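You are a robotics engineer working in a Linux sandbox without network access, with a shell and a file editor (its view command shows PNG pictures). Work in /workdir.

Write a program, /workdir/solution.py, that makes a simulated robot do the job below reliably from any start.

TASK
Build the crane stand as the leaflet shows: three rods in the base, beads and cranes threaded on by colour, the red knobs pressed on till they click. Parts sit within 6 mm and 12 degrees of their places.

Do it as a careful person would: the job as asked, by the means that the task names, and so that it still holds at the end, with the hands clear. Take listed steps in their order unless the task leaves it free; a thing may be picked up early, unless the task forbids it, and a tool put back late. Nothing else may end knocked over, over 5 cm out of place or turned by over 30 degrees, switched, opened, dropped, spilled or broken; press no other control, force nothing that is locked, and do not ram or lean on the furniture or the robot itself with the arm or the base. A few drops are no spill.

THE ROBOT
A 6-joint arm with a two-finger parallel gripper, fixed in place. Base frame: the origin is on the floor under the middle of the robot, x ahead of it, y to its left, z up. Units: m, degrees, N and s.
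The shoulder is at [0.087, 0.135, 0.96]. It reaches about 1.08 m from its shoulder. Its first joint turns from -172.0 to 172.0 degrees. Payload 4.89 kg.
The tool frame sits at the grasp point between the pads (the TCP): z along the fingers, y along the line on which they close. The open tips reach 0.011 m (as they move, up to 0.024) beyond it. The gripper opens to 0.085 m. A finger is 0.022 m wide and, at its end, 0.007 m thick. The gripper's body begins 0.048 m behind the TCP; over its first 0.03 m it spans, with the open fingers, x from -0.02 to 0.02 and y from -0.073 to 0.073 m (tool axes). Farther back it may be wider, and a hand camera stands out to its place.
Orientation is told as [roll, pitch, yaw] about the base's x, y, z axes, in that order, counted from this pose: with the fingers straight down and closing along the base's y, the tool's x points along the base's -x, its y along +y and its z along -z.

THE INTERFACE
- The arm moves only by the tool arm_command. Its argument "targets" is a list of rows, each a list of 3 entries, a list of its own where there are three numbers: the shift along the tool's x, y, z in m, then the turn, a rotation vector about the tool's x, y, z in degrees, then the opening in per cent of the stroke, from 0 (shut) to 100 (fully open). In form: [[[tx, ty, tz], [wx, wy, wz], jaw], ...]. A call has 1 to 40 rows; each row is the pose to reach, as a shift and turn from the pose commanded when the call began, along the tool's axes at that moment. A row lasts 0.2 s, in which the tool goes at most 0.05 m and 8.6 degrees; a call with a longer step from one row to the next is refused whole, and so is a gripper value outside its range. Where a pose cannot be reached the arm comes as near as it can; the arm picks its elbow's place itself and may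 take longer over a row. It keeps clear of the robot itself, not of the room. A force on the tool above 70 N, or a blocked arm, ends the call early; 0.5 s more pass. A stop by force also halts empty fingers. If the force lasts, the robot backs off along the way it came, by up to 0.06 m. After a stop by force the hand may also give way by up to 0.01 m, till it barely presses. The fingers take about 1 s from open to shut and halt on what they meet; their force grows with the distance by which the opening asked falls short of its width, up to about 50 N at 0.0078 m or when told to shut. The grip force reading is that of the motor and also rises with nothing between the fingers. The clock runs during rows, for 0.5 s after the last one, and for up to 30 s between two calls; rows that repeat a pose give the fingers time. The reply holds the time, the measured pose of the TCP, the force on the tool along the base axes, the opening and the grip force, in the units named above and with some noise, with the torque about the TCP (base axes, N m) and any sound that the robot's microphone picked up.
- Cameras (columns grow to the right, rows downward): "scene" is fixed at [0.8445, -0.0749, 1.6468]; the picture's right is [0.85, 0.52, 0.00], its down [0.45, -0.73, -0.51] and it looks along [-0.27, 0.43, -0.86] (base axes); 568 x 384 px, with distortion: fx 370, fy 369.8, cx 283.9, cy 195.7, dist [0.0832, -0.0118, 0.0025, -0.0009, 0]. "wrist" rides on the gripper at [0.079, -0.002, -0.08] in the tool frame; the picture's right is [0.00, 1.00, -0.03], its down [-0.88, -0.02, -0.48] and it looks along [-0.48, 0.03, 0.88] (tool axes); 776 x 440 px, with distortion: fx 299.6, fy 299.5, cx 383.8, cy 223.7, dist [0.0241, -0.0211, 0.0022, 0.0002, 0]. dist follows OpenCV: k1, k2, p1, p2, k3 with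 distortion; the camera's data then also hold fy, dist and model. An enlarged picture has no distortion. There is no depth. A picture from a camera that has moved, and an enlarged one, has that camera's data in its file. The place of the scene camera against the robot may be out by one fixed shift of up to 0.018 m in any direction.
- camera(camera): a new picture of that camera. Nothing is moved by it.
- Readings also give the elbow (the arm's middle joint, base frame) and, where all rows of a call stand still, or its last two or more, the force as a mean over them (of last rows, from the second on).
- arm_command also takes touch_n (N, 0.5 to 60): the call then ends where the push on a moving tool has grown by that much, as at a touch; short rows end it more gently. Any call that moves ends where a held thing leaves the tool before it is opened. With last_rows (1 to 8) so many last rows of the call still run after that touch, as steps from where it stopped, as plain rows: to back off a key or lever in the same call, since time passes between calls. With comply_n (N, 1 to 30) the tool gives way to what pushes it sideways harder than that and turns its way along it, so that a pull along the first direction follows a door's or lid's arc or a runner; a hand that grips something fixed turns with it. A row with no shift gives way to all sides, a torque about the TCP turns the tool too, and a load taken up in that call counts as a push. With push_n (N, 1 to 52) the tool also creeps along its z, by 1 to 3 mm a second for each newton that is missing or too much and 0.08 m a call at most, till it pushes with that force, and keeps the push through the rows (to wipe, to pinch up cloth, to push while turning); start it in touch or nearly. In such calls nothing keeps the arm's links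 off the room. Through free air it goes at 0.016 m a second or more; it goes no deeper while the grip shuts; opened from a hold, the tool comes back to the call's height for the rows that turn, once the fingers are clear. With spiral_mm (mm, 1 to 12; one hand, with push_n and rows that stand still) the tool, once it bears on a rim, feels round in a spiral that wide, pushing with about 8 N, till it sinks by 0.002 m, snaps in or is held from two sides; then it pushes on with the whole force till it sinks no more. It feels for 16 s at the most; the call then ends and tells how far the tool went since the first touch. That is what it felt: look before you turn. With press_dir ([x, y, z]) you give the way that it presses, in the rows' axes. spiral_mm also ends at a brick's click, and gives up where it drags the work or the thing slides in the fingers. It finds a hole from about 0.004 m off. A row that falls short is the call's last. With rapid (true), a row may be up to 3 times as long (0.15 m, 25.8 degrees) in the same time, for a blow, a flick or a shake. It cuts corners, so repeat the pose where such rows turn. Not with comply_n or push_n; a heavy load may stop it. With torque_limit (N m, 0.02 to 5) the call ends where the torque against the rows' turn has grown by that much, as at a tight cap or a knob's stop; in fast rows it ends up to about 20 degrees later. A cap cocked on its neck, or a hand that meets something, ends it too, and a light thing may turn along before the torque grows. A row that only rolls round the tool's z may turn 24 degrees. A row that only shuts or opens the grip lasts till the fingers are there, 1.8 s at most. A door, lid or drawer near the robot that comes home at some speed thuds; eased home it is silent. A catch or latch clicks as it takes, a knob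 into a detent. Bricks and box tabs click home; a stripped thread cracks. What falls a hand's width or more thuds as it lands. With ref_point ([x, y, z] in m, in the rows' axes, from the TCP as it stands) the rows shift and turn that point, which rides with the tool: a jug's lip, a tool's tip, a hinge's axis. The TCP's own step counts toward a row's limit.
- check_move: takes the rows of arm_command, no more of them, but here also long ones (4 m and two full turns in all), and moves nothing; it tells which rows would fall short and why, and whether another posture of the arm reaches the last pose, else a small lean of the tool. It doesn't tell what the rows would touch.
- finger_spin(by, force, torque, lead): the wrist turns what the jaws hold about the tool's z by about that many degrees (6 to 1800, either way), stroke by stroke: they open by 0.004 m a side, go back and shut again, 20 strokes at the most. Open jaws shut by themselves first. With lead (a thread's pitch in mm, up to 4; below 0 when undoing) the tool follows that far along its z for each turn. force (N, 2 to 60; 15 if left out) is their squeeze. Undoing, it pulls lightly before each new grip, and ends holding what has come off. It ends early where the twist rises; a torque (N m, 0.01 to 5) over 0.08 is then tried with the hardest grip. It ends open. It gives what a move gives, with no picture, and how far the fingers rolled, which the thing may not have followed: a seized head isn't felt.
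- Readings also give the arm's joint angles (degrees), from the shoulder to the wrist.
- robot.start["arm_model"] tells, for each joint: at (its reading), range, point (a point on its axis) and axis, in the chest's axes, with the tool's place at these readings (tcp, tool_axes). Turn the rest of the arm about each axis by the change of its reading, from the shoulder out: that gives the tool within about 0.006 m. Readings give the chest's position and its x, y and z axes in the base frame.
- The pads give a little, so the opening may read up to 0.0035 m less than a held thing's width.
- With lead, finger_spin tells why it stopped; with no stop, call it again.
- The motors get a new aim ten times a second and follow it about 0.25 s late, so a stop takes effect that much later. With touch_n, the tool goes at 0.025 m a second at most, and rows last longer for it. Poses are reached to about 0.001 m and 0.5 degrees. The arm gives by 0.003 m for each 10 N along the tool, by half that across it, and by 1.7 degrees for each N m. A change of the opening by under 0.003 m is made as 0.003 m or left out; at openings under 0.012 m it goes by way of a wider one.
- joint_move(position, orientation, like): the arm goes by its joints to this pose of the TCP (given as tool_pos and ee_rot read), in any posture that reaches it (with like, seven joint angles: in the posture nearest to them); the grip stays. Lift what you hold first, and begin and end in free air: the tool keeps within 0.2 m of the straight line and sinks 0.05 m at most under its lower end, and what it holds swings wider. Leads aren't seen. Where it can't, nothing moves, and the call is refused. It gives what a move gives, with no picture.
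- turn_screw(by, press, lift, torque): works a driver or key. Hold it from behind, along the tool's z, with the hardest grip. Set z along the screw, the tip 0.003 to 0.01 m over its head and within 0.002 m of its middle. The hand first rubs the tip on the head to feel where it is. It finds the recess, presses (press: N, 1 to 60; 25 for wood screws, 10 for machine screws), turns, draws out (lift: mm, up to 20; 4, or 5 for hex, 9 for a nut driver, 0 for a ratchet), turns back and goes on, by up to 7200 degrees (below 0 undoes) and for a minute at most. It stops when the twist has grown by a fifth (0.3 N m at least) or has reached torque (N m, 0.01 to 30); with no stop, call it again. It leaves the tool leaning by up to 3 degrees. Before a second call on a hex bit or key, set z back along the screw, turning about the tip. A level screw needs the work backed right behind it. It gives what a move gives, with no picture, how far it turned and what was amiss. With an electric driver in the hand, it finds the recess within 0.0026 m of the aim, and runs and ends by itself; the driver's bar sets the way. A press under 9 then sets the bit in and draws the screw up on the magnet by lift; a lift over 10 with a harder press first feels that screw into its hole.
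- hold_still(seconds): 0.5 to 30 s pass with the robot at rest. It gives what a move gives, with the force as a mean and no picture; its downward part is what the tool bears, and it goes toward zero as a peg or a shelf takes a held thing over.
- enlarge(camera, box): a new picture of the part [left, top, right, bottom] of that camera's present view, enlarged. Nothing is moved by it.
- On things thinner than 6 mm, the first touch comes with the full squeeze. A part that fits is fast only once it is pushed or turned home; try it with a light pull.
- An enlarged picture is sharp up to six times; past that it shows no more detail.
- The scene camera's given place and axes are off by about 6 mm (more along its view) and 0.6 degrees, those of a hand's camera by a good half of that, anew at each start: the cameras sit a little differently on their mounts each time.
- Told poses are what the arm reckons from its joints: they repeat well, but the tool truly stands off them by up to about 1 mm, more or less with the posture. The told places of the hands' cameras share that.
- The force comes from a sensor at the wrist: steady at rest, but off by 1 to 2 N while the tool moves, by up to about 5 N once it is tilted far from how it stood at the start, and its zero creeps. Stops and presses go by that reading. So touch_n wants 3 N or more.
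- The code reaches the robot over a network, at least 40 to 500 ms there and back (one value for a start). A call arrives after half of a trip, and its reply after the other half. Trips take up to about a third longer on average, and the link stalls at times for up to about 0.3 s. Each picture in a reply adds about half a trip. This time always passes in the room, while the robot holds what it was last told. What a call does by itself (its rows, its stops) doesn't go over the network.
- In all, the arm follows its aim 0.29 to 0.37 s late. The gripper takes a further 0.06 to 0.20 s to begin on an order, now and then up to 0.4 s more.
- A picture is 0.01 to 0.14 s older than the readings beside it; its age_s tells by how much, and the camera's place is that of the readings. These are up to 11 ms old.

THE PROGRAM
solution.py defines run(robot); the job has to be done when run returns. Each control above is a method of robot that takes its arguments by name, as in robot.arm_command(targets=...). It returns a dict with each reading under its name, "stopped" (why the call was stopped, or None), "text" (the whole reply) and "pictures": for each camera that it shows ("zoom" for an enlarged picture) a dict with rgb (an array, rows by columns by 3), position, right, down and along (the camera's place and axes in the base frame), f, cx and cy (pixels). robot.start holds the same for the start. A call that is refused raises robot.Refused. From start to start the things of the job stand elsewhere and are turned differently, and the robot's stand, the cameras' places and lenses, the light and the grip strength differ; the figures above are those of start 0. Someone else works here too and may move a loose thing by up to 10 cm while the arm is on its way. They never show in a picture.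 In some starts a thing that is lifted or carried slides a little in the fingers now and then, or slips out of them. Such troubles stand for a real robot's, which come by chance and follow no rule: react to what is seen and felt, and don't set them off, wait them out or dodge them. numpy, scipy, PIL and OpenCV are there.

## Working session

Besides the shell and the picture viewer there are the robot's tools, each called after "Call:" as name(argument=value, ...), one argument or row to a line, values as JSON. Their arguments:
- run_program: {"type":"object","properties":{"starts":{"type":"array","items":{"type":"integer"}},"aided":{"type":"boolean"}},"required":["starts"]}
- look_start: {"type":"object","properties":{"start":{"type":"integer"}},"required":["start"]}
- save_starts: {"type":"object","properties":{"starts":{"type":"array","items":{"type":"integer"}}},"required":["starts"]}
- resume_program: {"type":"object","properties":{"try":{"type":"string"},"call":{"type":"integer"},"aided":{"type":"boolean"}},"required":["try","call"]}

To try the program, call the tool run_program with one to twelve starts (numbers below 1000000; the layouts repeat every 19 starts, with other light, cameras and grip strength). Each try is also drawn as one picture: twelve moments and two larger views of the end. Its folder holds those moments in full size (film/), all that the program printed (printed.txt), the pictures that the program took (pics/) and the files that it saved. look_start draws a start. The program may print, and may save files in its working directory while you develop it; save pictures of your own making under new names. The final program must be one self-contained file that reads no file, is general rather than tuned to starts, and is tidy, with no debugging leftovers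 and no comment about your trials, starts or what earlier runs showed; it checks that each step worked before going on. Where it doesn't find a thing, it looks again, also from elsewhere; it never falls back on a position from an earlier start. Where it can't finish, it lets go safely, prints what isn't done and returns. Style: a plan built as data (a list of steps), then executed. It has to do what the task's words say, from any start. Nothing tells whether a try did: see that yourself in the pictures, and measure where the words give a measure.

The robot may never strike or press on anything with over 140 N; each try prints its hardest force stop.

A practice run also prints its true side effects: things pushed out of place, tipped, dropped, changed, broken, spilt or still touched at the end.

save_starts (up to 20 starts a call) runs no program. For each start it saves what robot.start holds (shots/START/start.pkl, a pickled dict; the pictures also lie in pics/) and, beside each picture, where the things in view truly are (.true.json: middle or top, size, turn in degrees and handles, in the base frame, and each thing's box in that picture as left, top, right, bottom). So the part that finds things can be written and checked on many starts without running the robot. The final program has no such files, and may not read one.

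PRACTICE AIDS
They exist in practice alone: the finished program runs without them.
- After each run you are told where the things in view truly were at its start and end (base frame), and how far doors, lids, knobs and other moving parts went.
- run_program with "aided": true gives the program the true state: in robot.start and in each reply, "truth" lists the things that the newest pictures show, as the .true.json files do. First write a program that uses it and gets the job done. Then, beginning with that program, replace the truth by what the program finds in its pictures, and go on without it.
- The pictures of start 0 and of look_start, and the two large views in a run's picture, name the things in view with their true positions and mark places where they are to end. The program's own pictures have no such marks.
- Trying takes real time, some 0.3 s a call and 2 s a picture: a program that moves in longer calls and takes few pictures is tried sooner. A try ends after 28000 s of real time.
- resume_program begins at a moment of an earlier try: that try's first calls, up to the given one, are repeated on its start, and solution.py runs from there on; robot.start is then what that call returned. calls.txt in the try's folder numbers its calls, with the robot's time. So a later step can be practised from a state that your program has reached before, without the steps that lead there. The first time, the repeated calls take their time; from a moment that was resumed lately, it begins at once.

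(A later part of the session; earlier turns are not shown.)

```bash
cd /workdir && cat src/i_scout.py src/j_job.py
```

```text
# ---------------------------------------------------------------- looking round

KIT = {"rod": 3, "bead": 6, "knob": 3, "crane": 1, "ring": 3, "peg": 12}
CLOSE_FIELD = {"rod": 0.075, "bead": 0.065, "knob": 0.065, "crane": 0.125}


def look_over_table(arm, eye, scene, span, height):
    """Pictures along an arc round the place that the scene camera is aimed at, two more
    that look out over it, and that place."""
    hub, along = arm.kinematics.hub * (1, 1, 0), np.array(scene["along"])
    aimed_at = scene["position"] + along * (height - 0.45 - scene["position"][2]) / along[2]
    ahead = bearing(aimed_at - hub)

    def picture(side, tilt, level):
        axes = hand_axes(ahead + side + 180, tilt)
        camera = hub + 0.5 * heading(ahead + side) + level * UP
        arm.fly(arm.kinematics.glide(arm.aim, pose(camera - axes @ eye.mount[:3, 3], axes), 0.03))
        return eye.take()

    return ([picture(side, 2, height) for side in range(-span, span + 1, 15)],
            [picture(side, -32, height - 0.05) for side in (16, 0)], hub + 0.72 * heading(ahead))


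def survey(arm, eye, scene):
    """Finds the base and the leaflet."""
    start_height = arm.aim[2, 3]
    for _ in range(3):
        arm.fly(arm.kinematics.glide(arm.aim, shifted(arm.aim, 0.04 * UP), 0.03))
        if eye.calibrate():
            break
    else:
        raise CannotFinish("the wrist camera does not show the fingers")
    for span, rise in ((30, 0.18), (45, 0.24), (60, 0.15)):
        overview, outward, centre = look_over_table(arm, eye, scene, span, start_height + rise)
        centre[2] = rough_level(overview, centre) + 11 * MM
        base = find_base(overview, centre, 0.015 * span)
        leaflet = base and find_leaflet(overview + outward, base.place[2, 3] - BASE_SIZE[2] * MM)
        if leaflet is not None:
            facing = turn(UP, 0 if base.place[:3, 0] @ leaflet[:3, 0] > 0 else 180)
            return Bench(base.place @ facing, base.scale, leaflet), overview
    raise CannotFinish("the base and the leaflet were not both found")


class Scout:
    """Keeps the knowledge of the table up to date."""

    def __init__(self, pilot):
        self.pilot, self.bench, self.arm, self.eye = pilot, pilot.bench, pilot.arm, pilot.eye
        self.searched, self.lost = [], []

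    def pictures_from(self, views, point, field, load=None):
        pictures = []
        for view in views:
            if view is not None:
                self.pilot.go(view, load)
                pictures.append(self.eye.take(point, field))
        return pictures

    def read_colours(self):
        bench = self.bench
        for side, elevation in ((0, 50), (20, 40), (-20, 40), (0, 65)):
            middle = apply(bench.leaflet, (-0.085, 0.01, 0))
            view = self.pilot.lookout(middle, 0.48, side, elevation)
            for picture in self.pictures_from([view], middle, 0.25):
                leaflet, colours = read_leaflet(picture, bench.leaflet, bench.table)
                if colours:
                    bench.leaflet = leaflet
                    return colours
        raise CannotFinish("the colours on the leaflet could not be read")

    def known(self, sort):
        return [part for part in self.bench.loose if part.sort is sort]

    def unbuilt(self, sort):
        return KIT[sort.kind] - sum(part.sort is sort for part in itertools.chain(*self.bench.stacks))

    def was_lost(self, part):
        """Whether a part has been sought in vain at this very place."""
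        return any(other.sort is part.sort and overlap(part, other) for other in self.lost)

    def register(self, pictures, centre, radius, sorts, fallen=False):
        """Notes the parts in the pictures; clear new sightings displace the others."""
        bench = self.bench
        rises = np.linspace(bench.table, bench.base[2, 3], 4) - centre[2] if fallen else (0,)
        for sort in filter(self.unbuilt, sorts):
            screens = bench.screens() + [(part.sort.shape, part.place) for part in bench.loose
                                         if part.sort.kind == "crane" != sort.kind]
            older = sorted(self.known(sort), key=lambda part: -norm(part.middle - centre))
            expected = [part for part in older if norm(part.middle - centre) < radius
                        and all(picture.shows(part.middle)[0] for picture in pictures)]
            seen = []
            finder = Finder(sort, pictures, centre, radius, screens, bench.props())
            for fit in finder.find(expected, rises, fallen):
                part = Part(sort, fit.place, fit.evidence > CLEAR_EVIDENCE)
                part.sure |= any(other.sure for other in older if overlap(other, part))
                older = [other for other in older if not overlap(other, part)]
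                seen += [part] if part.sure or not self.was_lost(part) else []
            for part in expected:
                part.sure = False
            kept = sorted(seen + older, key=lambda part: not part.sure)[:self.unbuilt(sort)]
            bench.loose = [part for part in bench.loose if part.sort is not sort] + kept
        bench.extent = np.vstack([bench.extent] + [part.middle for part in bench.loose if part.sure])

    def search(self, point):
        """Looks closely at the table round a point, each time from other sides."""
        bench, centre = self.bench, self.bench.on_mat(point)
        visits = sum(norm(centre - other) < 0.05 for other in self.searched)
        self.searched.append(centre)
        self.arm.set_gap(WIDE_OPEN)
        views = [self.pilot.lookout(centre, (0.4, 0.32)[visits % 2], side + (0, 20, -20)[visits % 3], slope)
                 for side, slope in ((-40, 62), (0, 72), (40, 62))]
        pictures = self.pictures_from(views, centre, 0.35)
        if len(pictures) > 1:
            sorts = bench.sorts_of("crane", "rod", "bead", "knob")
            self.register(pictures, centre, 0.22, sorts + bench.sorts_of("ring", "peg"))
            self.register(pictures, centre, 0.22, self.missing(sorts), fallen=True)

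    def missing(self, sorts):
        return [sort for sort in sorts
                if sum(part.sure for part in self.known(sort)) < self.unbuilt(sort)]

    def search_for(self, sorts, point, most):
        """Searches at the point, at unsure sightings and ever farther off until none is missing."""
        bench, hub = self.bench, self.arm.kinematics.hub * (1, 1, 0)
        ahead = bearing(bench.base[:3, 3] - hub)
        places = [hub + radius * heading(ahead + side) for radius, step in ((0.62, 20), (0.86, 16))
                  for side in np.arange(-3, 4) * step]
        places = [point] + sorted(places, key=lambda place: norm((place - point)[:2]))
        first = len(self.searched)
        while self.missing(sorts) and places and len(self.searched) < first + most:
            hints = [part.middle for sort in self.missing(sorts) for part in self.known(sort)
                     if not part.sure and all(norm((part.middle - other)[:2]) > 0.08
                                              for other in [point] + self.searched[first:])]
            self.search(hints[0] if hints and len(self.searched) > first else places.pop(0))

    def take_stock(self, overview):
        bench = self.bench
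        self.register(overview, bench.on_mat(bench.base[:3, 3]), 0.65,
                      bench.sorts_of("crane", "knob", "bead", "ring"))
        for kinds in (("rod", "bead", "knob", "ring"), ("crane",)):
            middles = [part.middle for part in bench.loose if part.sort.kind in kinds]
            self.search_for(bench.sorts_of(*kinds[:3]), np.mean(middles or [bench.base[:3, 3]], 0), 5)

    def find_base_again(self, load=None):
        bench = self.bench
        middle = bench.base[:3, 3]
        views = [self.pilot.lookout(middle, 0.46, side, 66) for side in (-40, 0, 40)]
        pictures = self.pictures_from(views, middle, 0.55, load)
        fit = find_base(pictures, middle, 0.35) if len(pictures) > 1 else None
        if fit:
            bench.move_base(shifted(fit.place, (middle[2] - fit.place[2, 3]) * UP))

    def fit_in_place(self, part, pictures):
        """The fit of a part that is thought to sit on a rod, turned any way."""
        sort, frame = part.sort, pose(part.middle)
        others = [(other.sort.shape, other.place) for other in itertools.chain(*self.bench.stacks)
                  if other is not part and other.sort.kind != "rod" and other.middle[2] > part.middle[2]]
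        rough, sharp = ([Match(sort.shape, p.coarse(part.middle, detail), sort.hue, others)
                         for p in pictures] for detail in (1.3, 3.5))
        spins, turn_sd = (range(0, 180, 12), (1, 1, 10)) if sort.kind == "crane" else ([0], 0)
        shift_sd = np.array([2, 2, 2 if len(pictures) > 1 else 0.02]) * MM
        fit = max((refine(rough, part.place @ turn(UP, spin), shift_sd, turn_sd, (7, 4, 2), frame)
                   for spin in spins), key=lambda fit: fit.evidence)
        ways = Part(sort, fit.place).lookalikes() if sort.kind == "crane" else [fit.place]
        fit = max((refine(sharp, way, shift_sd, turn_sd, (4, 3, 2), frame) for way in ways),
                  key=lambda fit: fit.evidence)
        if fit.score < GOOD_FIT or norm((fit.place - part.place)[:3, 3]) > 6 * MM:
            return None
        part.place = pose(part.place[:3, 3]) @ turn(UP, bearing(fit.place[:3, 0]))
        return fit

    def view_posts(self, posts, sides, elevation):
        """For each of these posts, pictures from the nearer long side of the stand."""
        bench, shots = self.bench, []
        points = [bench.hole(post) + bench.mm(75) * UP for post in posts]
        middle = np.mean(points, 0)
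        front = wrap(2 * (bearing(bench.base[:3, 1]) - bearing(self.arm.kinematics.hub - middle))) / 2
        for side in sides:
            view = self.pilot.lookout(middle, 0.28, np.clip(front, -65, 65) + side, elevation)
            if view is not None:
                self.pilot.go(view)
                shots.append([self.eye.take(point, 0.17) for point in points])
        return [[row[k] for row in shots] for k in range(len(posts))]

    def sees_in_place(self, part, pictures):
        if part.sort.kind != "rod":
            return self.fit_in_place(part, pictures) is not None
        tip = part.place @ pose(part.sort.length * UP)
        fit = measure_tip(tip, 30, pictures, np.array([5, 5, 0]) * MM)
        return fit.score > FAIR_FIT

    def sight_cranes(self, elevation):
        """For each crane on the stand, the turn that would make it face as the leaflet shows."""
        bench, turns = self.bench, {}
        for stack, pictures in zip(bench.stacks, self.view_posts(range(3), (-22, 22), elevation)):
            for crane in [part for part in stack[::-1] if part.sort.kind == "crane"]:
                if not self.sees_in_place(crane, pictures):
                    self.find_base_again()
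                    raise Setback(f"the {crane.sort.name} is not seen in its place")
                turns[crane] = wrap(bearing(bench.base[:3, 0]) - bearing(crane.place[:3, 0]))
        return turns

    def sight_post(self, post, pictures):
        """Measures where the next part goes in; False if that is not seen where expected."""
        bench, stack = self.bench, self.bench.stacks[post]
        entry = bench.entry(post)
        if not stack:
            fit = measure_shape(Shape(hole_mesh(), bench.scale), None, pose(entry), pictures, 8 * MM)
            if fit.worst > FAIR_FIT:
                bench.base = shifted(bench.base, fit.place[:3, 3] - entry)
            return fit.worst > FAIR_FIT
        rod, reach = stack[0], np.array([6, 6, 1.5]) * MM
        bare = (entry - bench.seat(bench.sorts["bead"], post))[2]
        if bare < 0.02:
            crane = self.fit_in_place(stack[-1], pictures)
            if crane is None:
                return False
            top = apply(crane.place, stack[-1].sort.length * UP)
            entry, reach = top + bare * rod.place[:3, 2], np.full(3, 1.5 * MM)
        fit = measure_tip(pose(entry, rod.place[:3, :3]), min(bare / MM - 2, 30), pictures, reach)
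        if fit.worst > FAIR_FIT:
            entry = fit.place[:3, 3]
        elif bare >= 0.02:
            return False
        axis = unit(entry - rod.place[:3, 3])
        rod.place = pose(entry - rod.sort.length * axis, swing(UP, axis))
        return True

    def sight_load(self, load):
        """Measures how the part sits in the fingers, where it may have slid."""
        sort = load.sort
        heights = (0.015, sort.length - 0.012) if sort.kind == "rod" else (0.015,)
        pictures = [self.eye.take(apply(self.arm.at @ load.place, height * UP),
                                  0.075 if sort.kind in ("rod", "crane") else 0.055) for height in heights]
        load.place = fit_in_hand(load, [picture.in_tool_frame() for picture in pictures])


# ---------------------------------------------------------------- the job

TOUCH_N, LEAST_PRESS_N, MOST_PRESS_N = 5.0, 12.0, 62.0
STRAIGHT_ENOUGH = 5.0
ATTEMPTS = 8
POST_NAMES = ("left", "middle", "right")
# Where a part is tried that does not go on at once (mm, along and across the pads), look by look.
FEELERS = ([(0, 0)], [(0, 0), (2.5, 0), (-2.5, 0)], [(0, 0), (0, 2.5), (0, -2.5), (4, 0), (-4, 0)])


@dataclass(frozen=True)
class Step:
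    action: str
    part: str
    post: int = None

    def __str__(self):
        where = "" if self.post is None else f" ({POST_NAMES[self.post]})"
        return f"{self.action} the {self.part}{where}"


def make_plan(colours):
    """The leaflet's steps: rods, beads, lower cranes, beads, upper cranes, knobs."""
    def layer(parts):
        return [Step("put", part, post) for post, part in enumerate(parts)]

    cranes, straighten = [f"{colour} crane" for colour in colours], Step("straighten", "cranes")
    knobs = [Step(action, "knob", post) for post in range(3) for action in ("put", "press")]
    return [*layer(["rod"] * 3), *layer(["bead"] * 3), *layer(cranes[:3]), *layer(["bead"] * 3),
            straighten, *layer(cranes[3:]), *knobs, straighten]


class Builder:
    """Carries out the steps of the plan."""

    def __init__(self, pilot):
        self.pilot, self.bench, self.arm = pilot, pilot.bench, pilot.arm
        self.scout, self.planner = Scout(pilot), Planner(pilot)
        self.load = self.taken_from = None
        self.attempt = self.clicks_before = 0
        self.doubts = []

    def do(self, step):
        action = {"put": self.put, "press": self.press, "straighten": self.straighten}[step.action]
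        for self.attempt in range(ATTEMPTS):
            try:
                return action(step)
            except Setback as setback:
                print(f"{step}: {setback}")
        raise CannotFinish(f"gave up on: {step}")

    def put(self, step):
        sort, post = self.bench.sorts[step.part], step.post
        try:
            if self.load is None:
                self.take(self.approach(sort, post))
            views = self.insert(post).views[:1]
            self.let_go(self.bench.entry(post)[2])
        except Slipped:
            self.load, views = None, []
            if norm((self.arm.at[:3, 3] - self.bench.entry(post))[:2]) > 0.04:
                self.scout.search_for([sort], self.arm.at[:3, 3], 4)
                raise
        self.confirm(sort, post, views)

    def choose(self, sort, post):
        """The grasp of the handiest part of this sort; one that has fallen comes first."""
        scout = self.scout

        def grasps_of(sure):
            return [grasp for part in scout.known(sort)
                    if part.sure == sure and (grasp := self.planner.grasp(part, post))]

        grasps = grasps_of(sure=True)
        if not grasps:
            scout.search_for([sort], self.arm.at[:3, 3], 18)
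            grasps = grasps_of(sure=True) or grasps_of(sure=False)
        if not scout.known(sort):
            raise CannotFinish(f"no {sort.name} is to be seen")
        if not grasps:
            scout.search(scout.known(sort)[0].middle)
            raise Setback("the hand cannot get at it")
        return min(grasps, key=lambda grasp: (grasp.part.upright or self.attempt > 3, grasp.cost))

    def approach(self, sort, post):
        """Goes to a part, measures it from close by and settles on a grasp."""
        grasp = self.choose(sort, post)
        part = grasp.part
        for _ in range(2):
            self.arm.set_gap(grasp.opening)
            field = CLOSE_FIELD[sort.kind] if part.upright else max(0.125, 1.7 * sort.length)
            pictures = self.scout.pictures_from(grasp.views, focus(part), field)
            fit = measure_part(part, pictures, self.bench.screens())
            if fit is None and part.sure and self.scout.was_lost(part):
                break
            if fit is None:
                self.lose_sight_of(part)
            part.place, planned = fit.place, grasp.hand
            grasp = self.planner.grasp(part, post)
            if grasp is None:
                raise Setback("the hand cannot get at it")
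            if norm(turn_vector(planned[:3, :3].T @ grasp.hand[:3, :3])) < 35:
                break
        return grasp

    def lose_sight_of(self, part):
        self.bench.loose.remove(part)
        self.scout.lost.append(part)
        self.scout.search_for([part.sort], part.middle, 3)
        raise Setback("it is not where it was seen")

    def take(self, grasp):
        arm, part, sort = self.arm, grasp.part, grasp.part.sort
        arm.set_gap(grasp.opening)
        self.pilot.go(grasp.above)
        nearly = shifted(grasp.hand, 4 * MM * UP)
        if arm.follow(straight(arm.aim, nearly, 4 * MM) + straight(nearly, grasp.hand, 1.4 * MM),
                      touch_n=TOUCH_N):
            if (arm.at - grasp.hand)[2, 3] > 2.5 * MM:
                self.planner.blocked.append(grasp.hand)
                arm.fly(straight(arm.aim, grasp.above, 0.01))
                raise Setback("the fingers met something")
            arm.fly([shifted(arm.aim, 0.5 * MM * UP)])
        arm.set_gap(sort.width - self.bench.mm(GRIPS[sort.kind][2]))
        if not arm.opening + 0.6 * MM < arm.gap < sort.width + 1.5 * MM:
            arm.set_gap(grasp.opening)
            arm.fly(straight(arm.aim, grasp.above, 0.01))
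            self.lose_sight_of(part)
        self.bench.loose.remove(part)
        self.load, self.taken_from = Part(sort, pinched(inverse(arm.at) @ grasp.place)), grasp
        freed = shifted(arm.aim, 0.018 * (part.place[:3, 2] if part.upright else UP))
        lifted = shifted(freed, (0.04 if sort.kind == "crane" else 0.025) * UP)
        arm.fly(straight(arm.aim, freed, 5 * MM) + straight(freed, lifted, 0.01))

    def stance(self, post):
        stance = self.planner.stance(self.load, post)
        if stance is None:
            self.put_back()
            raise Setback("it cannot be brought there in this grip")
        return stance

    def insert(self, post):
        """Brings the held part down into its hole or onto its rod."""
        bench, scout, kind = self.bench, self.scout, self.load.sort.kind
        for feelers in FEELERS[:1] + FEELERS:
            target = bench.entry(post) - (0 if kind == "rod" else 0.012) * UP
            pictures = scout.pictures_from(self.stance(post).views, target,
                                           0.11 if kind == "knob" else 0.06, self.load)
            self.check_grip()
            if not scout.sight_post(post, pictures):
                scout.find_base_again(self.load)
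                continue
            scout.sight_load(self.load)
            stance, self.clicks_before = self.stance(post), self.arm.clicks
            if any(self.lower(stance, post, feeler) for feeler in feelers):
                return stance
        self.put_back()
        raise Setback("it would not go on")

    def check_grip(self):
        if self.arm.gap < self.arm.opening + 0.5 * MM:
            raise Slipped("it is no longer in the fingers")

    def lower(self, stance, post, feeler):
        """Whether the part went down as far as it should."""
        arm, bench, sort = self.arm, self.bench, self.load.sort
        entry, seat = bench.entry(post), bench.seat(sort, post)
        depth = (entry - seat)[2] - stance.drop
        last = depth + (1.5 if sort.kind in ("rod", "knob") else -0.5) * MM
        across = stance.hand[:3, 1]
        aside = np.dot(feeler, [np.cross(across, UP), across]) * MM

        def hand_at(sunk):
            return shifted(stance.hand, entry + aside + sunk * (unit(seat - entry) if sunk > 0 else -UP))

        self.pilot.go(hand_at(-HOVER), self.load)
        marks = [-HOVER, -4 * MM, 4 * MM, max(last - 4 * MM, 5 * MM), last]
        arm.follow([hand for a, b, step in zip(marks, marks[1:], (4, 1.5, 5, 1.5))
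                    for hand in straight(hand_at(a), hand_at(b), step * MM)], touch_n=TOUCH_N)
        self.check_grip()
        sunk = entry[2] - (arm.at @ self.load.place)[2, 3]
        if sunk > min(depth - 3.5 * MM, 12 * MM):
            return True
        arm.fly(straight(arm.aim, hand_at(-HOVER), 6 * MM))
        return False

    def let_go(self, height):
        """Opens the fingers and lifts them to above the part and above a height."""
        arm, load = self.arm, self.load
        height = max(height, apply(arm.at @ load.place, load.sort.skin)[:, 2].max())
        self.load = None
        arm.set_gap(load.sort.width + 8 * MM)
        rise = height + HOVER + 6 * MM - apply(arm.aim, finger_reach(load.sort.width) * UP)[2]
        arm.fly(arm.kinematics.glide(arm.aim, shifted(arm.aim, rise * UP), 0.012))

    def put_back(self):
        """Sets the held part down where it was taken from, or else on what is below it."""
        grasp, arm = self.taken_from, self.arm
        try:
            self.pilot.go(shifted(grasp.hand, 0.045 * UP), self.load)
            self.bench.loose.append(grasp.part)
        except Setback as setback:
            print(f"putting back the {grasp.part.sort.name}: {setback}")
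        with suppress(Slipped):
            arm.follow(straight(arm.aim, shifted(arm.aim, (grasp.hand - arm.aim)[2, 3] * UP), 2 * MM),
                       touch_n=TOUCH_N)
        self.let_go(self.bench.table)

    def confirm(self, sort, post, views):
        """Checks that the part sits in its place: from close by, else from the front."""
        bench, scout = self.bench, self.scout
        part = Part(sort, pose(bench.seat(sort, post), bench.base[:3, :3]))
        if (scout.sees_in_place(part, scout.pictures_from(views, focus(part), CLOSE_FIELD[sort.kind]))
                or any(scout.sees_in_place(part, scout.view_posts([post], sides, elevation)[0])
                       for sides, elevation in (((-20, 20), 45), ((40, -40), 30)))):
            bench.stacks[post].append(part)
            return
        scout.search_for([sort], part.middle, 3)
        raise Setback("it is not seen in its place")

    def press(self, step):
        """Pushes the knob down with the shut fingertips until it has clicked."""
        arm, hand = self.arm, self.planner.press(self.bench.stacks[step.post][-1])
        if hand is None:
            raise CannotFinish("the hand cannot get at the knob")
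        arm.set_gap(0)
        self.pilot.go(shifted(hand, HOVER * UP))
        arm.follow(straight(arm.aim, shifted(hand, 3 * MM * UP), 4 * MM))
        unloaded, push = arm.force[2], 0.0
        while (push < (LEAST_PRESS_N if arm.clicks > self.clicks_before else MOST_PRESS_N)
               and (hand - arm.at)[2, 3] < 9 * MM):
            goal = shifted(arm.aim, (hand - arm.at)[:3, 3] * (0.8, 0.8, 0) - 2.5 * MM * UP)
            if arm.follow(straight(arm.aim, goal, 1.3 * MM) + [goal] * 2):
                break
            push = abs(arm.force[2] - unloaded)
        arm.follow(straight(arm.aim, hand, 3 * MM))
        arm.fly(straight(arm.aim, shifted(hand, 0.03 * UP), 8 * MM))
        if arm.clicks > self.clicks_before:
            return
        if push < LEAST_PRESS_N:
            self.scout.find_base_again()
        if push < MOST_PRESS_N or self.attempt == 0:
            raise Setback("no click was heard")
        self.doubts.append(f"no click was heard from the {POST_NAMES[step.post]} knob")

    def straighten(self, step):
        """Pushes round every crane that has turned on its rod, until all are seen straight."""
        for _ in range(8):
            turns = self.scout.sight_cranes(elevation=(40, 50, 30)[self.attempt % 3])
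            crane = max(turns, key=lambda crane: abs(turns[crane]))
            if abs(turns[crane]) < STRAIGHT_ENOUGH:
                return
            poses = self.planner.stroke(crane, turns[crane])
            if poses is None:
                raise Setback(f"the hand cannot get at the {crane.sort.name}")
            self.arm.set_gap(0)
            self.pilot.go(poses[0])
            if self.arm.follow(poses, touch_n=TOUCH_N):
                self.arm.back_off()
        raise Setback(f"the {step.part} are still askew")


def run(robot):
    arm = Arm(robot)
    eye = Eye(robot, arm)
    builder, to_do = None, ["everything"]
    try:
        bench, overview = survey(arm, eye, robot.start["pictures"]["scene"])
        builder = Builder(Pilot(arm, eye, bench))
        to_do = make_plan(builder.scout.read_colours())
        builder.scout.take_stock(overview)
        while to_do:
            builder.do(to_do[0])
            to_do.pop(0)
        print(", but ".join(["The crane stand is built"] + builder.doubts) + ".")
    except (CannotFinish, Setback, robot.Refused) as trouble:
        print(f"Stopped: {trouble}. Not done: {'; '.join(map(str, to_do))}.")
        if builder and builder.load:
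            builder.put_back()
        arm.back_off()
```

```bash
cd /workdir && cat dev/trace.py my/common.py my/ed.py my/calls.py my/replay.py; ls runs | tail -50
```

```text
# ======== dev tracing
import time as _time, pickle as _pickle, traceback as _tb
np.set_printoptions(precision=2, suppress=True, linewidth=200)
_T0=_time.time(); _N=[0]; _LOG=[]; _PICS=[]; _STATE={}
import builtins as _b
_F=[]
def _say(*a):
    if not _F: _F.append(open('trace.txt','w'))
    _b.print('[%d %.0fs]'%(_N[0],_time.process_time()),*a,flush=True,file=_F[0])
def print(t):
    _say('>>',t)
    if t.startswith(('The','Stopped','Trace')): _b.print(t[-400:] if t.startswith('Trace') else t[:110])
def _d(A,B): return '%s %s'%((A-B)[:3,3]*1000,turn_vector(A[:3,:3]@B[:3,:3].T))
def _fit(f): return 'None' if f is None else 'score %.2f/%.2f at %s lean %.1f yaw %.1f'%(f.score,f.worst,f.place[:3,3]*1000,angle_between(f.place[:3,2],UP),bearing(f.place[:3,0]))
def _overlay(name,shape,place,pictures):
    ims=[]
    for p in pictures:
        im=p.rgb[:,:,::-1].copy(); m=Match(shape,p); m.lay(place)
        for q in m.pixels: cv2.circle(im,tuple(np.round(q*16).astype(int)),14,(255,0,255),-1,cv2.LINE_AA,4)
        ims.append(im)
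    if ims: cv2.imwrite('ov_%03d_%s.jpg'%(_N[0],name.replace(' ','_')),np.hstack([i[:440] for i in ims]),[1,88])
def _hook(owner,name,after):
    old=owner[name] if isinstance(owner,dict) else getattr(owner,name)
    def new(*a,**k):
        g=after(*a,**k); next(g); r=old(*a,**k)
        try: g.send(r)
        except StopIteration: pass
        return r
    owner.__setitem__(name,new) if isinstance(owner,dict) else setattr(owner,name,new)
def _h(owner,name): return lambda f:_hook(owner,name,f)
@_h(globals(),'fit_pads')
def _(p):
    f=yield; _say('pads',_fit(f),turn_vector(f.place[:3,:3]))
@_h(globals(),'find_base')
def _(p,*a):
    f=yield; _say('base',_fit(f),f and f.scale)
@_h(globals(),'measure_part')
def _(part,pictures,*a):
    f=yield; _say('  measure',part.sort.name,_fit(f),'moved',f and (Part(part.sort,f.place).middle-part.middle)*1000)
    _overlay('m_'+part.sort.name,part.sort.shape,f.place if f else part.place,pictures)
@_h(globals(),'measure_shape')
def _(shape,hue,guess,pictures,reach):
    f=yield; _say('    shape',_fit(f),'moved',(f.place-guess)[:3,3]*1000); _overlay('shape',shape,f.place,pictures)
@_h(Scout,'fit_in_place')
def _(s,part,pictures,*a):
    old=part.place; r=yield; f=r or _STATE['fit']; _say('  inplace',part.sort.name,r is not None,'%.2f/%.2f'%(f.score,f.worst),_d(f.place,old)); _overlay('in_'+part.sort.name,part.sort.shape,f.place,pictures)
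@_h(Eye,'take')
def _(s,*a):
    p=yield; _PICS[:]=[p]
@_h(globals(),'refine')
def _(*a,**k):
    _STATE['fit']=yield; _STATE.setdefault('all',[]).append(_STATE['fit'])
@_h(globals(),'fit_in_hand')
def _(load,pictures):
    _STATE['all']=[]; r=yield; F=_STATE['all'][1::2]; b=max(F[1:],key=lambda f:f.evidence)
    _say('  load','SLID' if r is b.place else 'kept' if r is F[0].place else 'NONE',load.sort.name,'%.2f'%F[0].score,_d(F[0].place,load.place),'| %.2f'%b.score,_d(b.place,load.place)); _overlay('load',load.sort.shape,r,pictures)
@_h(Planner,'stroke')
def _(s,crane,angle):
    r=yield; _say('  stroke',crane.sort.name,'%.1f'%angle,r and (len(r),s.kinematics.solve(r[8])[0][0].round()))
@_h(Scout,'read_colours')
def _(s):
    _say('colours',(yield))
@_h(Scout,'register')
def _(s,pictures,centre,*a):
    yield; _say('register',centre,' '.join('%s%d%s'%(k[:3],len(s.known(v)),'*'*sum(not p.upright for p in s.known(v))+'?'*sum(not p.sure for p in s.known(v) if k!='peg')) for k,v in s.bench.sorts.items()))
    ims=[]
    for p in pictures[:3]:
        im=p.rgb[:440,:,::-1].copy()
        for part in s.bench.loose:
            m=Match(part.sort.shape,p); m.lay(part.place,120)
            for q in m.pixels: im[min(int(q[1]+.5),439),int(q[0]+.5)]=(255,0,255)
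        ims.append(im)
    cv2.imwrite('ov_%03d_reg.jpg'%_N[0],np.hstack(ims),[1,92])
@_h(Builder,'do')
def _(s,step):
    _say('STEP',step); yield
@_h(Builder,'take')
def _(s,g):
    _say('  take cost %.0f tilt %.0f open %.1f q'%(g.cost,angle_between(g.hand[:3,2],-UP),g.opening*1000),s.arm.kinematics.solve(g.hand)[0][0].round()); yield
    _say('  taken gap %.2f width %.2f'%(s.arm.gap*1000,g.part.sort.width*1000),'offcentre %.2f'%(1000*apply(inverse(g.hand),focus(g.part))[1]))
@_h(Builder,'lower')
def _(s,st,post,*a):
    r=yield; _say('  lower',r,a[0],'drop %.1f'%(st.drop*1000),'vs seat',((s.arm.at@s.load.place)[:3,3]-s.bench.seat(s.load.sort,post))*1000,'F',s.arm.force,'q',s.arm.kinematics.solve(s.arm.at)[0][0].round())
class _Robot:
    def __init__(s,r): s.r=r; s.start=r.start; s.Refused=r.Refused
    def __getattr__(s,name):
        def call(**k):
            _N[0]+=1; r=getattr(s.r,name)(**k)
            e={a:b for a,b in r.items() if a not in('pictures','text')}
            e['pictures']={c:{a:b for a,b in p.items() if a!='rgb'} for c,p in r.get('pictures',{}).items()}
            _LOG.append((name,k,e))
            if r.get('stopped') or r.get('heard'): _say('    !',(r.get('stopped') or '')[:70],r.get('heard'),np.array(r.get('force')),np.array(r.get('tool_pos'))*1000)
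            return r
        return call
_run=run
def run(robot):
    try: _run(_Robot(robot))
    except Exception: print(_tb.format_exc())
    _say('END real %.0f s'%(_time.time()-_T0),_LOG[-1][2].get('clock'))
    if type(robot).__name__!='Replay': _pickle.dump((robot.start,_LOG),open('calls.pkl','wb'))
import glob,pickle,json,time,sys
_src=''.join(open(f).read() for f in sorted(glob.glob('/workdir/src/*.py')))
open('/tmp/allsrc.py','w').write(_src)
exec(compile(_src,'/tmp/allsrc.py','exec'))
np.set_printoptions(precision=2,suppress=True,linewidth=160)
def told(w): return pose(w['position'],Rotation.from_matrix(np.array([w['right'],w['down'],w['along']]).T).as_matrix())
def load(run):
    D=pickle.load(open(run+'/log.pkl','rb')); L=D['log'] if isinstance(D,dict) else D
    L=[l for l in L if not l.get('scene')]
    for l in L:
        if 'at' not in l: l['at']=pose(l['p'],l['R'])
    Ms=np.array([inverse(l['at'])@told(l['pic']) for l in L])
    mount=pose(Ms[:,:3,3].mean(0),Rotation.from_matrix(Ms[:,:3,:3]).mean().as_matrix())
    return L,mount
def mk(l,mount,true):
    hand=told(l['pic'])@inverse(mount); return Picture(l['pic'],hand@true,hand,l['gap'])
def draw(m,place,im=None,col=(0,0,255),k=1):
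    if im is None: im=cv2.resize(m.picture.rgb[:,:,::-1],None,fx=k,fy=k,interpolation=cv2.INTER_CUBIC)
    m.lay(place)
    for p,n,r in zip(m.pixels,m.normals,m.rim):
        cv2.circle(im,tuple(np.round(((p+.5)*k-.5)*16).astype(int)),12,col if r else (255,0,255),-1,cv2.LINE_AA,4)
    return im
def grid(ims,cols,out='/workdir/my/m.png',k=1):
    ims=[cv2.resize(i,None,fx=k,fy=k,interpolation=cv2.INTER_AREA) for i in ims]
    H=max(i.shape[0] for i in ims);W=max(i.shape[1] for i in ims)
    M=np.zeros(((len(ims)+cols-1)//cols*H,cols*W,3),np.uint8)
    for j,im in enumerate(ims): M[j//cols*H:j//cols*H+im.shape[0],j%cols*W:j%cols*W+im.shape[1]]=im if im.ndim==3 else im[...,None]
    cv2.imwrite(out,M)
def truth(n): return json.load(open(f'/workdir/shots/{n%19}/pics/000_scene.true.json'))['things']
import os
def calibrated(run):
    L,mount=load(run); N={l['name']:l for l in L}
    f='/tmp/cal_'+run.strip('/').split('_')[-1]+'.pkl'
    if not os.path.exists(f):
        P=[Picture(N[n]['pic'],mount,np.eye(4),N[n]['gap'] if N[n]['gap']>0.002 else -0.0013) for n in(('pads_open','pads_shut') if 'pads_open' in N else ('open','f20'))]
        pl=fit_pads(P).place
        pickle.dump((inverse(pl)@mount,colour_cast(P[0],pl)),open(f,'wb'))
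    true,cast=pickle.load(open(f,'rb'))
    def mk(l):
        hand=told(l['pic'])@inverse(mount); return Picture(l['pic'],hand@true,hand,l['gap'],cast)
    return lambda *names:[mk(l) for l in L if l['name'] in names or (names[0].endswith('*') and l['name'].startswith(names[0][:-1]))]

class Run:
    """pictures of a traced run by call number"""
    def __init__(s,run):
        s.dir=run if '/' in run else glob.glob('/workdir/runs/'+run+'*')[0]
        s.start,s.L=pickle.load(open(s.dir+'/calls.pkl','rb'))
        files=[f for f in sorted(glob.glob(s.dir+'/pics/*.png'),key=lambda f:int(os.path.basename(f).split('_')[0])) if not os.path.basename(f).startswith('000_')]
        s.calls=[i+1 for i,(n,k,e) in enumerate(s.L) if e['pictures']]
        s.files=dict(zip(s.calls,files)); s.state={}
        class R: pass
        r=R(); r.start=s.start; arm=Arm(r); s.eye=Eye(r,arm); s.arm=arm
        for i,(n,k,e) in enumerate(s.L):
            if 'tool_pos' in e: arm.note(e)
            s.state[i+1]=(arm.at,arm.gap)
        Ms=np.array([inverse(s.state[c][0])@told(s.shot(c,False)) for c in s.calls])
        s.told=pose(Ms[:,:3,3].mean(0),Rotation.from_matrix(Ms[:,:3,:3]).mean().as_matrix())
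        first=[c for c in s.calls if s.L[c-1][0]=='camera'][0]
        cal=[c for c in s.calls if c<first][-2:]
        P=[Picture(s.shot(c),s.eye.told_mounts[0],pose(),s.state[c][1]) for c in cal]
        pl=fit_pads(P).place; s.mount=inverse(pl)@s.eye.told_mounts[0]; s.cast=colour_cast(P[-1],pl)
        s.eye.mount,s.eye.cast=s.mount,s.cast
    def shot(s,c,rgb=True):
        d=dict(list(s.L[c-1][2]['pictures'].values())[0])
        if rgb: d['rgb']=cv2.imread(s.files[c])[:,:,::-1].copy()
        return d
    def __call__(s,*cs):
        out=[]
        for c in cs:
            d=s.shot(c); hand=told(d)@inverse(s.told); out.append(Picture(d,hand@s.mount,hand,s.state[c][1],s.cast))
        return out
    def before(s,c,n): return [k for k in s.calls if k<=c][-n:]
    def show(s,cs,cols=3,k=.66):
        ims=[]
        for c in cs:
            im=cv2.imread(s.files[c]); cv2.putText(im,str(c),(5,25),0,.9,(255,0,255),2); ims.append(im)
        grid(ims,cols,k=k)
def mock(n):
    """pilot on the true layout n (leaflet placed as in a surveyed layout)"""
    S=pickle.load(open('/tmp/surv.pkl','rb')); st=pickle.load(open(f'/workdir/shots/{n}/start.pkl','rb'))
    class R: start=st
    arm=Arm(R); eye=Eye(R,arm); T=truth(n); tb=[t for t in T if 'base' in t['name']][0]
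    base=pose([*tb['centre'][:2],tb['foot_top_z'][1]])@turn(UP,tb['yaw'])
    if base[:3,1]@base[:3,3]<0: base=base@turn(UP,180)
    b0,_,_,l0=S.get(n,S[0])
    if b0[:3,0]@l0[:3,0]<0: b0=b0@turn(UP,180)
    bench=Bench(base,tb['size'][0]/.3,l0 if n in S else base@inverse(b0)@l0)
    bench.extent=np.vstack([bench.extent]+[t['centre'] for t in T])
    return Pilot(arm,eye,bench),T
def build(bench,upto=6):
    for post in range(3):
        for nm in ['rod','bead','red crane','bead','blue crane','knob'][:upto]:
            s=bench.sorts[nm]; bench.stacks[post].append(Part(s,pose(bench.seat(s,post),bench.base[:3,:3])))
def truth_of(n):
    d=f'/workdir/shots/{n}/pics/'; T=json.load(open(d+'000_scene.true.json'))['things']
    for t in json.load(open(d+'000_wrist.true.json'))['things']:
        if not any(t['name']==u['name'] and norm(np.subtract(t['centre'],u['centre']))<.004 for u in T): T.append(t)
    return T
def bench_of(R):
    """bench as surveyed in a traced run (cached)"""
    f='/tmp/bench_'+os.path.basename(R.dir)+'.pkl'
    if not os.path.exists(f):
        cs=[c for c in R.calls if R.L[c-1][0]=='camera'][:6]; P=R(*cs)
        centre=R.arm.kinematics.hub*(1,1,0)+0.72*unit((P[2].eye-R.arm.kinematics.hub)*(1,1,0))
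        centre[2]=rough_level(P[:-1],centre)+11*MM; b=find_base(P[:-1],centre,0.45)
        exec(_src[_src.index('def leaning_plane'):_src.index('def find_leaflet')].replace('< 30','< 15'),globals())
        l=find_leaflet(P,b.place[2,3]-BASE_SIZE[2]*MM)
        pickle.dump((b.place@turn(UP,0 if b.place[:3,0]@l[:3,0]>0 else 180),b.scale,l),open(f,'wb'))
    return Bench(*pickle.load(open(f,'rb')))
def registers(R):
    """(call, centre) of the searches of a traced run"""
    import re
    f=R.dir+'/trace.txt'
    return [(int(m[1]),np.array(m[2].split(),float)) for m in re.finditer(r'\[(\d+) \d+s\] register \[(.*?)\]',open(f).read())]

def hand_cases(kind):
    for c in pickle.load(open('/tmp/hand.pkl','rb')):
        if c['name'].split()[-1]==kind:
            c['P']=[Picture(dict(d,rgb=cv2.imread(f)[:,:,::-1].copy()),cam,pose(),gap,cast) for f,d,cam,gap,cast in c['pics']]
            w=c['name'].split(); c['sort']=Sort(w[-1],c['scale'],w[0] if len(w)>1 else None); yield c

def fallen_sets(pattern='019_*'):
    import re
    for d in sorted(glob.glob('/workdir/runs/'+pattern)):
        R=Run(d); bench=bench_of(R)
        for m in re.finditer(r'\[(\d+) \d+s\] register \[(.*?)\]',open(d+'/trace.txt').read()):
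            if ',' in m[2]: yield os.path.basename(d),bench,R(*R.before(int(m[1]),3)),np.array(eval(m[2]))
        if '018_' in d: yield os.path.basename(d),bench,R(*R.calls[-3:]),bench.on_mat(bench.base[:3,3])
def sub(f,a,b,n=1):
    p='/workdir/'+(f if '/' in f else 'src/'+f); s=open(p).read()
    assert s.count(a)==n,(f,s.count(a),a[:80]); open(p,'w').write(s.replace(a,b))
def between(f,a,z,b):
    p='/workdir/'+(f if '/' in f else 'src/'+f); s=open(p).read()
    assert s.count(a)==1,(f,s.count(a),a[:80]); i=s.index(a); j=s.index(z,i+1) if z else len(s); open(p,'w').write(s[:i]+b+s[j:])
import sys,pickle,glob,numpy as np
np.set_printoptions(precision=1,suppress=True,linewidth=200)
st,L=pickle.load(open(glob.glob('/workdir/runs/'+sys.argv[1])[0]+'/calls.pkl','rb'))
for c in range(int(sys.argv[2]),min(int(sys.argv[3]),len(L))+1):
    n,k,e=L[c-1]
    if n=='arm_command': print(c,len(k['targets']),{a:b for a,b in k.items() if a!='targets'} or '',np.array(e['tool_pos'])*1000,e['ee_rot'],'F',e['force'],'gap %.1f'%(e['finger_gap']*1000),e['grip_force'],(e['stopped'] or '')[8:48],e.get('heard') or '')
    else: print(c,n,e.get('heard') or '')
"""replay.py run [last call]: runs solution.py against the recorded replies of a traced run"""
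import sys,pickle,glob,os,cv2
d=glob.glob('/workdir/runs/'+sys.argv[1]+'*')[0]; last=int(sys.argv[2]) if len(sys.argv)>2 else 10**9
class Done(BaseException): pass
class Replay:
    class Refused(Exception): pass
    def __init__(s):
        s.start,s.L=pickle.load(open(d+'/calls.pkl','rb')); s.i=0
        files=[f for f in sorted(glob.glob(d+'/pics/*.png'),key=lambda f:int(os.path.basename(f).split('_')[0])) if not os.path.basename(f).startswith('000_')]
        s.files=dict(zip([i for i,(n,k,e) in enumerate(s.L) if e['pictures']],files))
    def __getattr__(s,name):
        def call(**k):
            if s.i>=min(last,len(s.L)): raise Done()
            if s.L[s.i][0]!=name:
                print('MISMATCH',s.i+1,name)
                if name=='arm_command': raise Done()
                s.i-=1
            e=dict(s.L[s.i][2]); e['pictures']={c:dict(p,rgb=cv2.imread(s.files[s.i])[:,:,::-1].copy()) for c,p in e['pictures'].items()}
            s.i+=1; return e
        return call
os.makedirs('/tmp/rp',exist_ok=True); os.chdir('/tmp/rp')
src=sys.argv[3] if len(sys.argv)>3 else '/workdir/solution.py'
G={'__name__':'__main__'}; exec(compile(open(src).read(),src,'exec'),G)
try: G['run'](Replay())
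except Done:
    tb=sys.exc_info()[2]; FR={}
    while tb: FR[tb.tb_frame.f_code.co_name]=tb.tb_frame.f_locals; tb=tb.tb_next
002_start14
003_start14
004_start14
005_start14
006_start14
007_start14
008_start14
010_start13
011_start0
011_start12
011_start16
011_start2
011_start4
011_start6
011_start7
011_start9
012_start0
013_start0
014_start1
014_start10
014_start11
014_start15
014_start17
014_start18
014_start23
014_start26
014_start3
014_start35
014_start5
014_start8
017_start1004
017_start1006
017_start1011
017_start1014
017_start1015
017_start1017
017_start1018
017_start1019
017_start18
017_start26
017_start3
017_start35
018_start0
018_start3
018_start5
019_start1
019_start1006
019_start1014
019_start8
```

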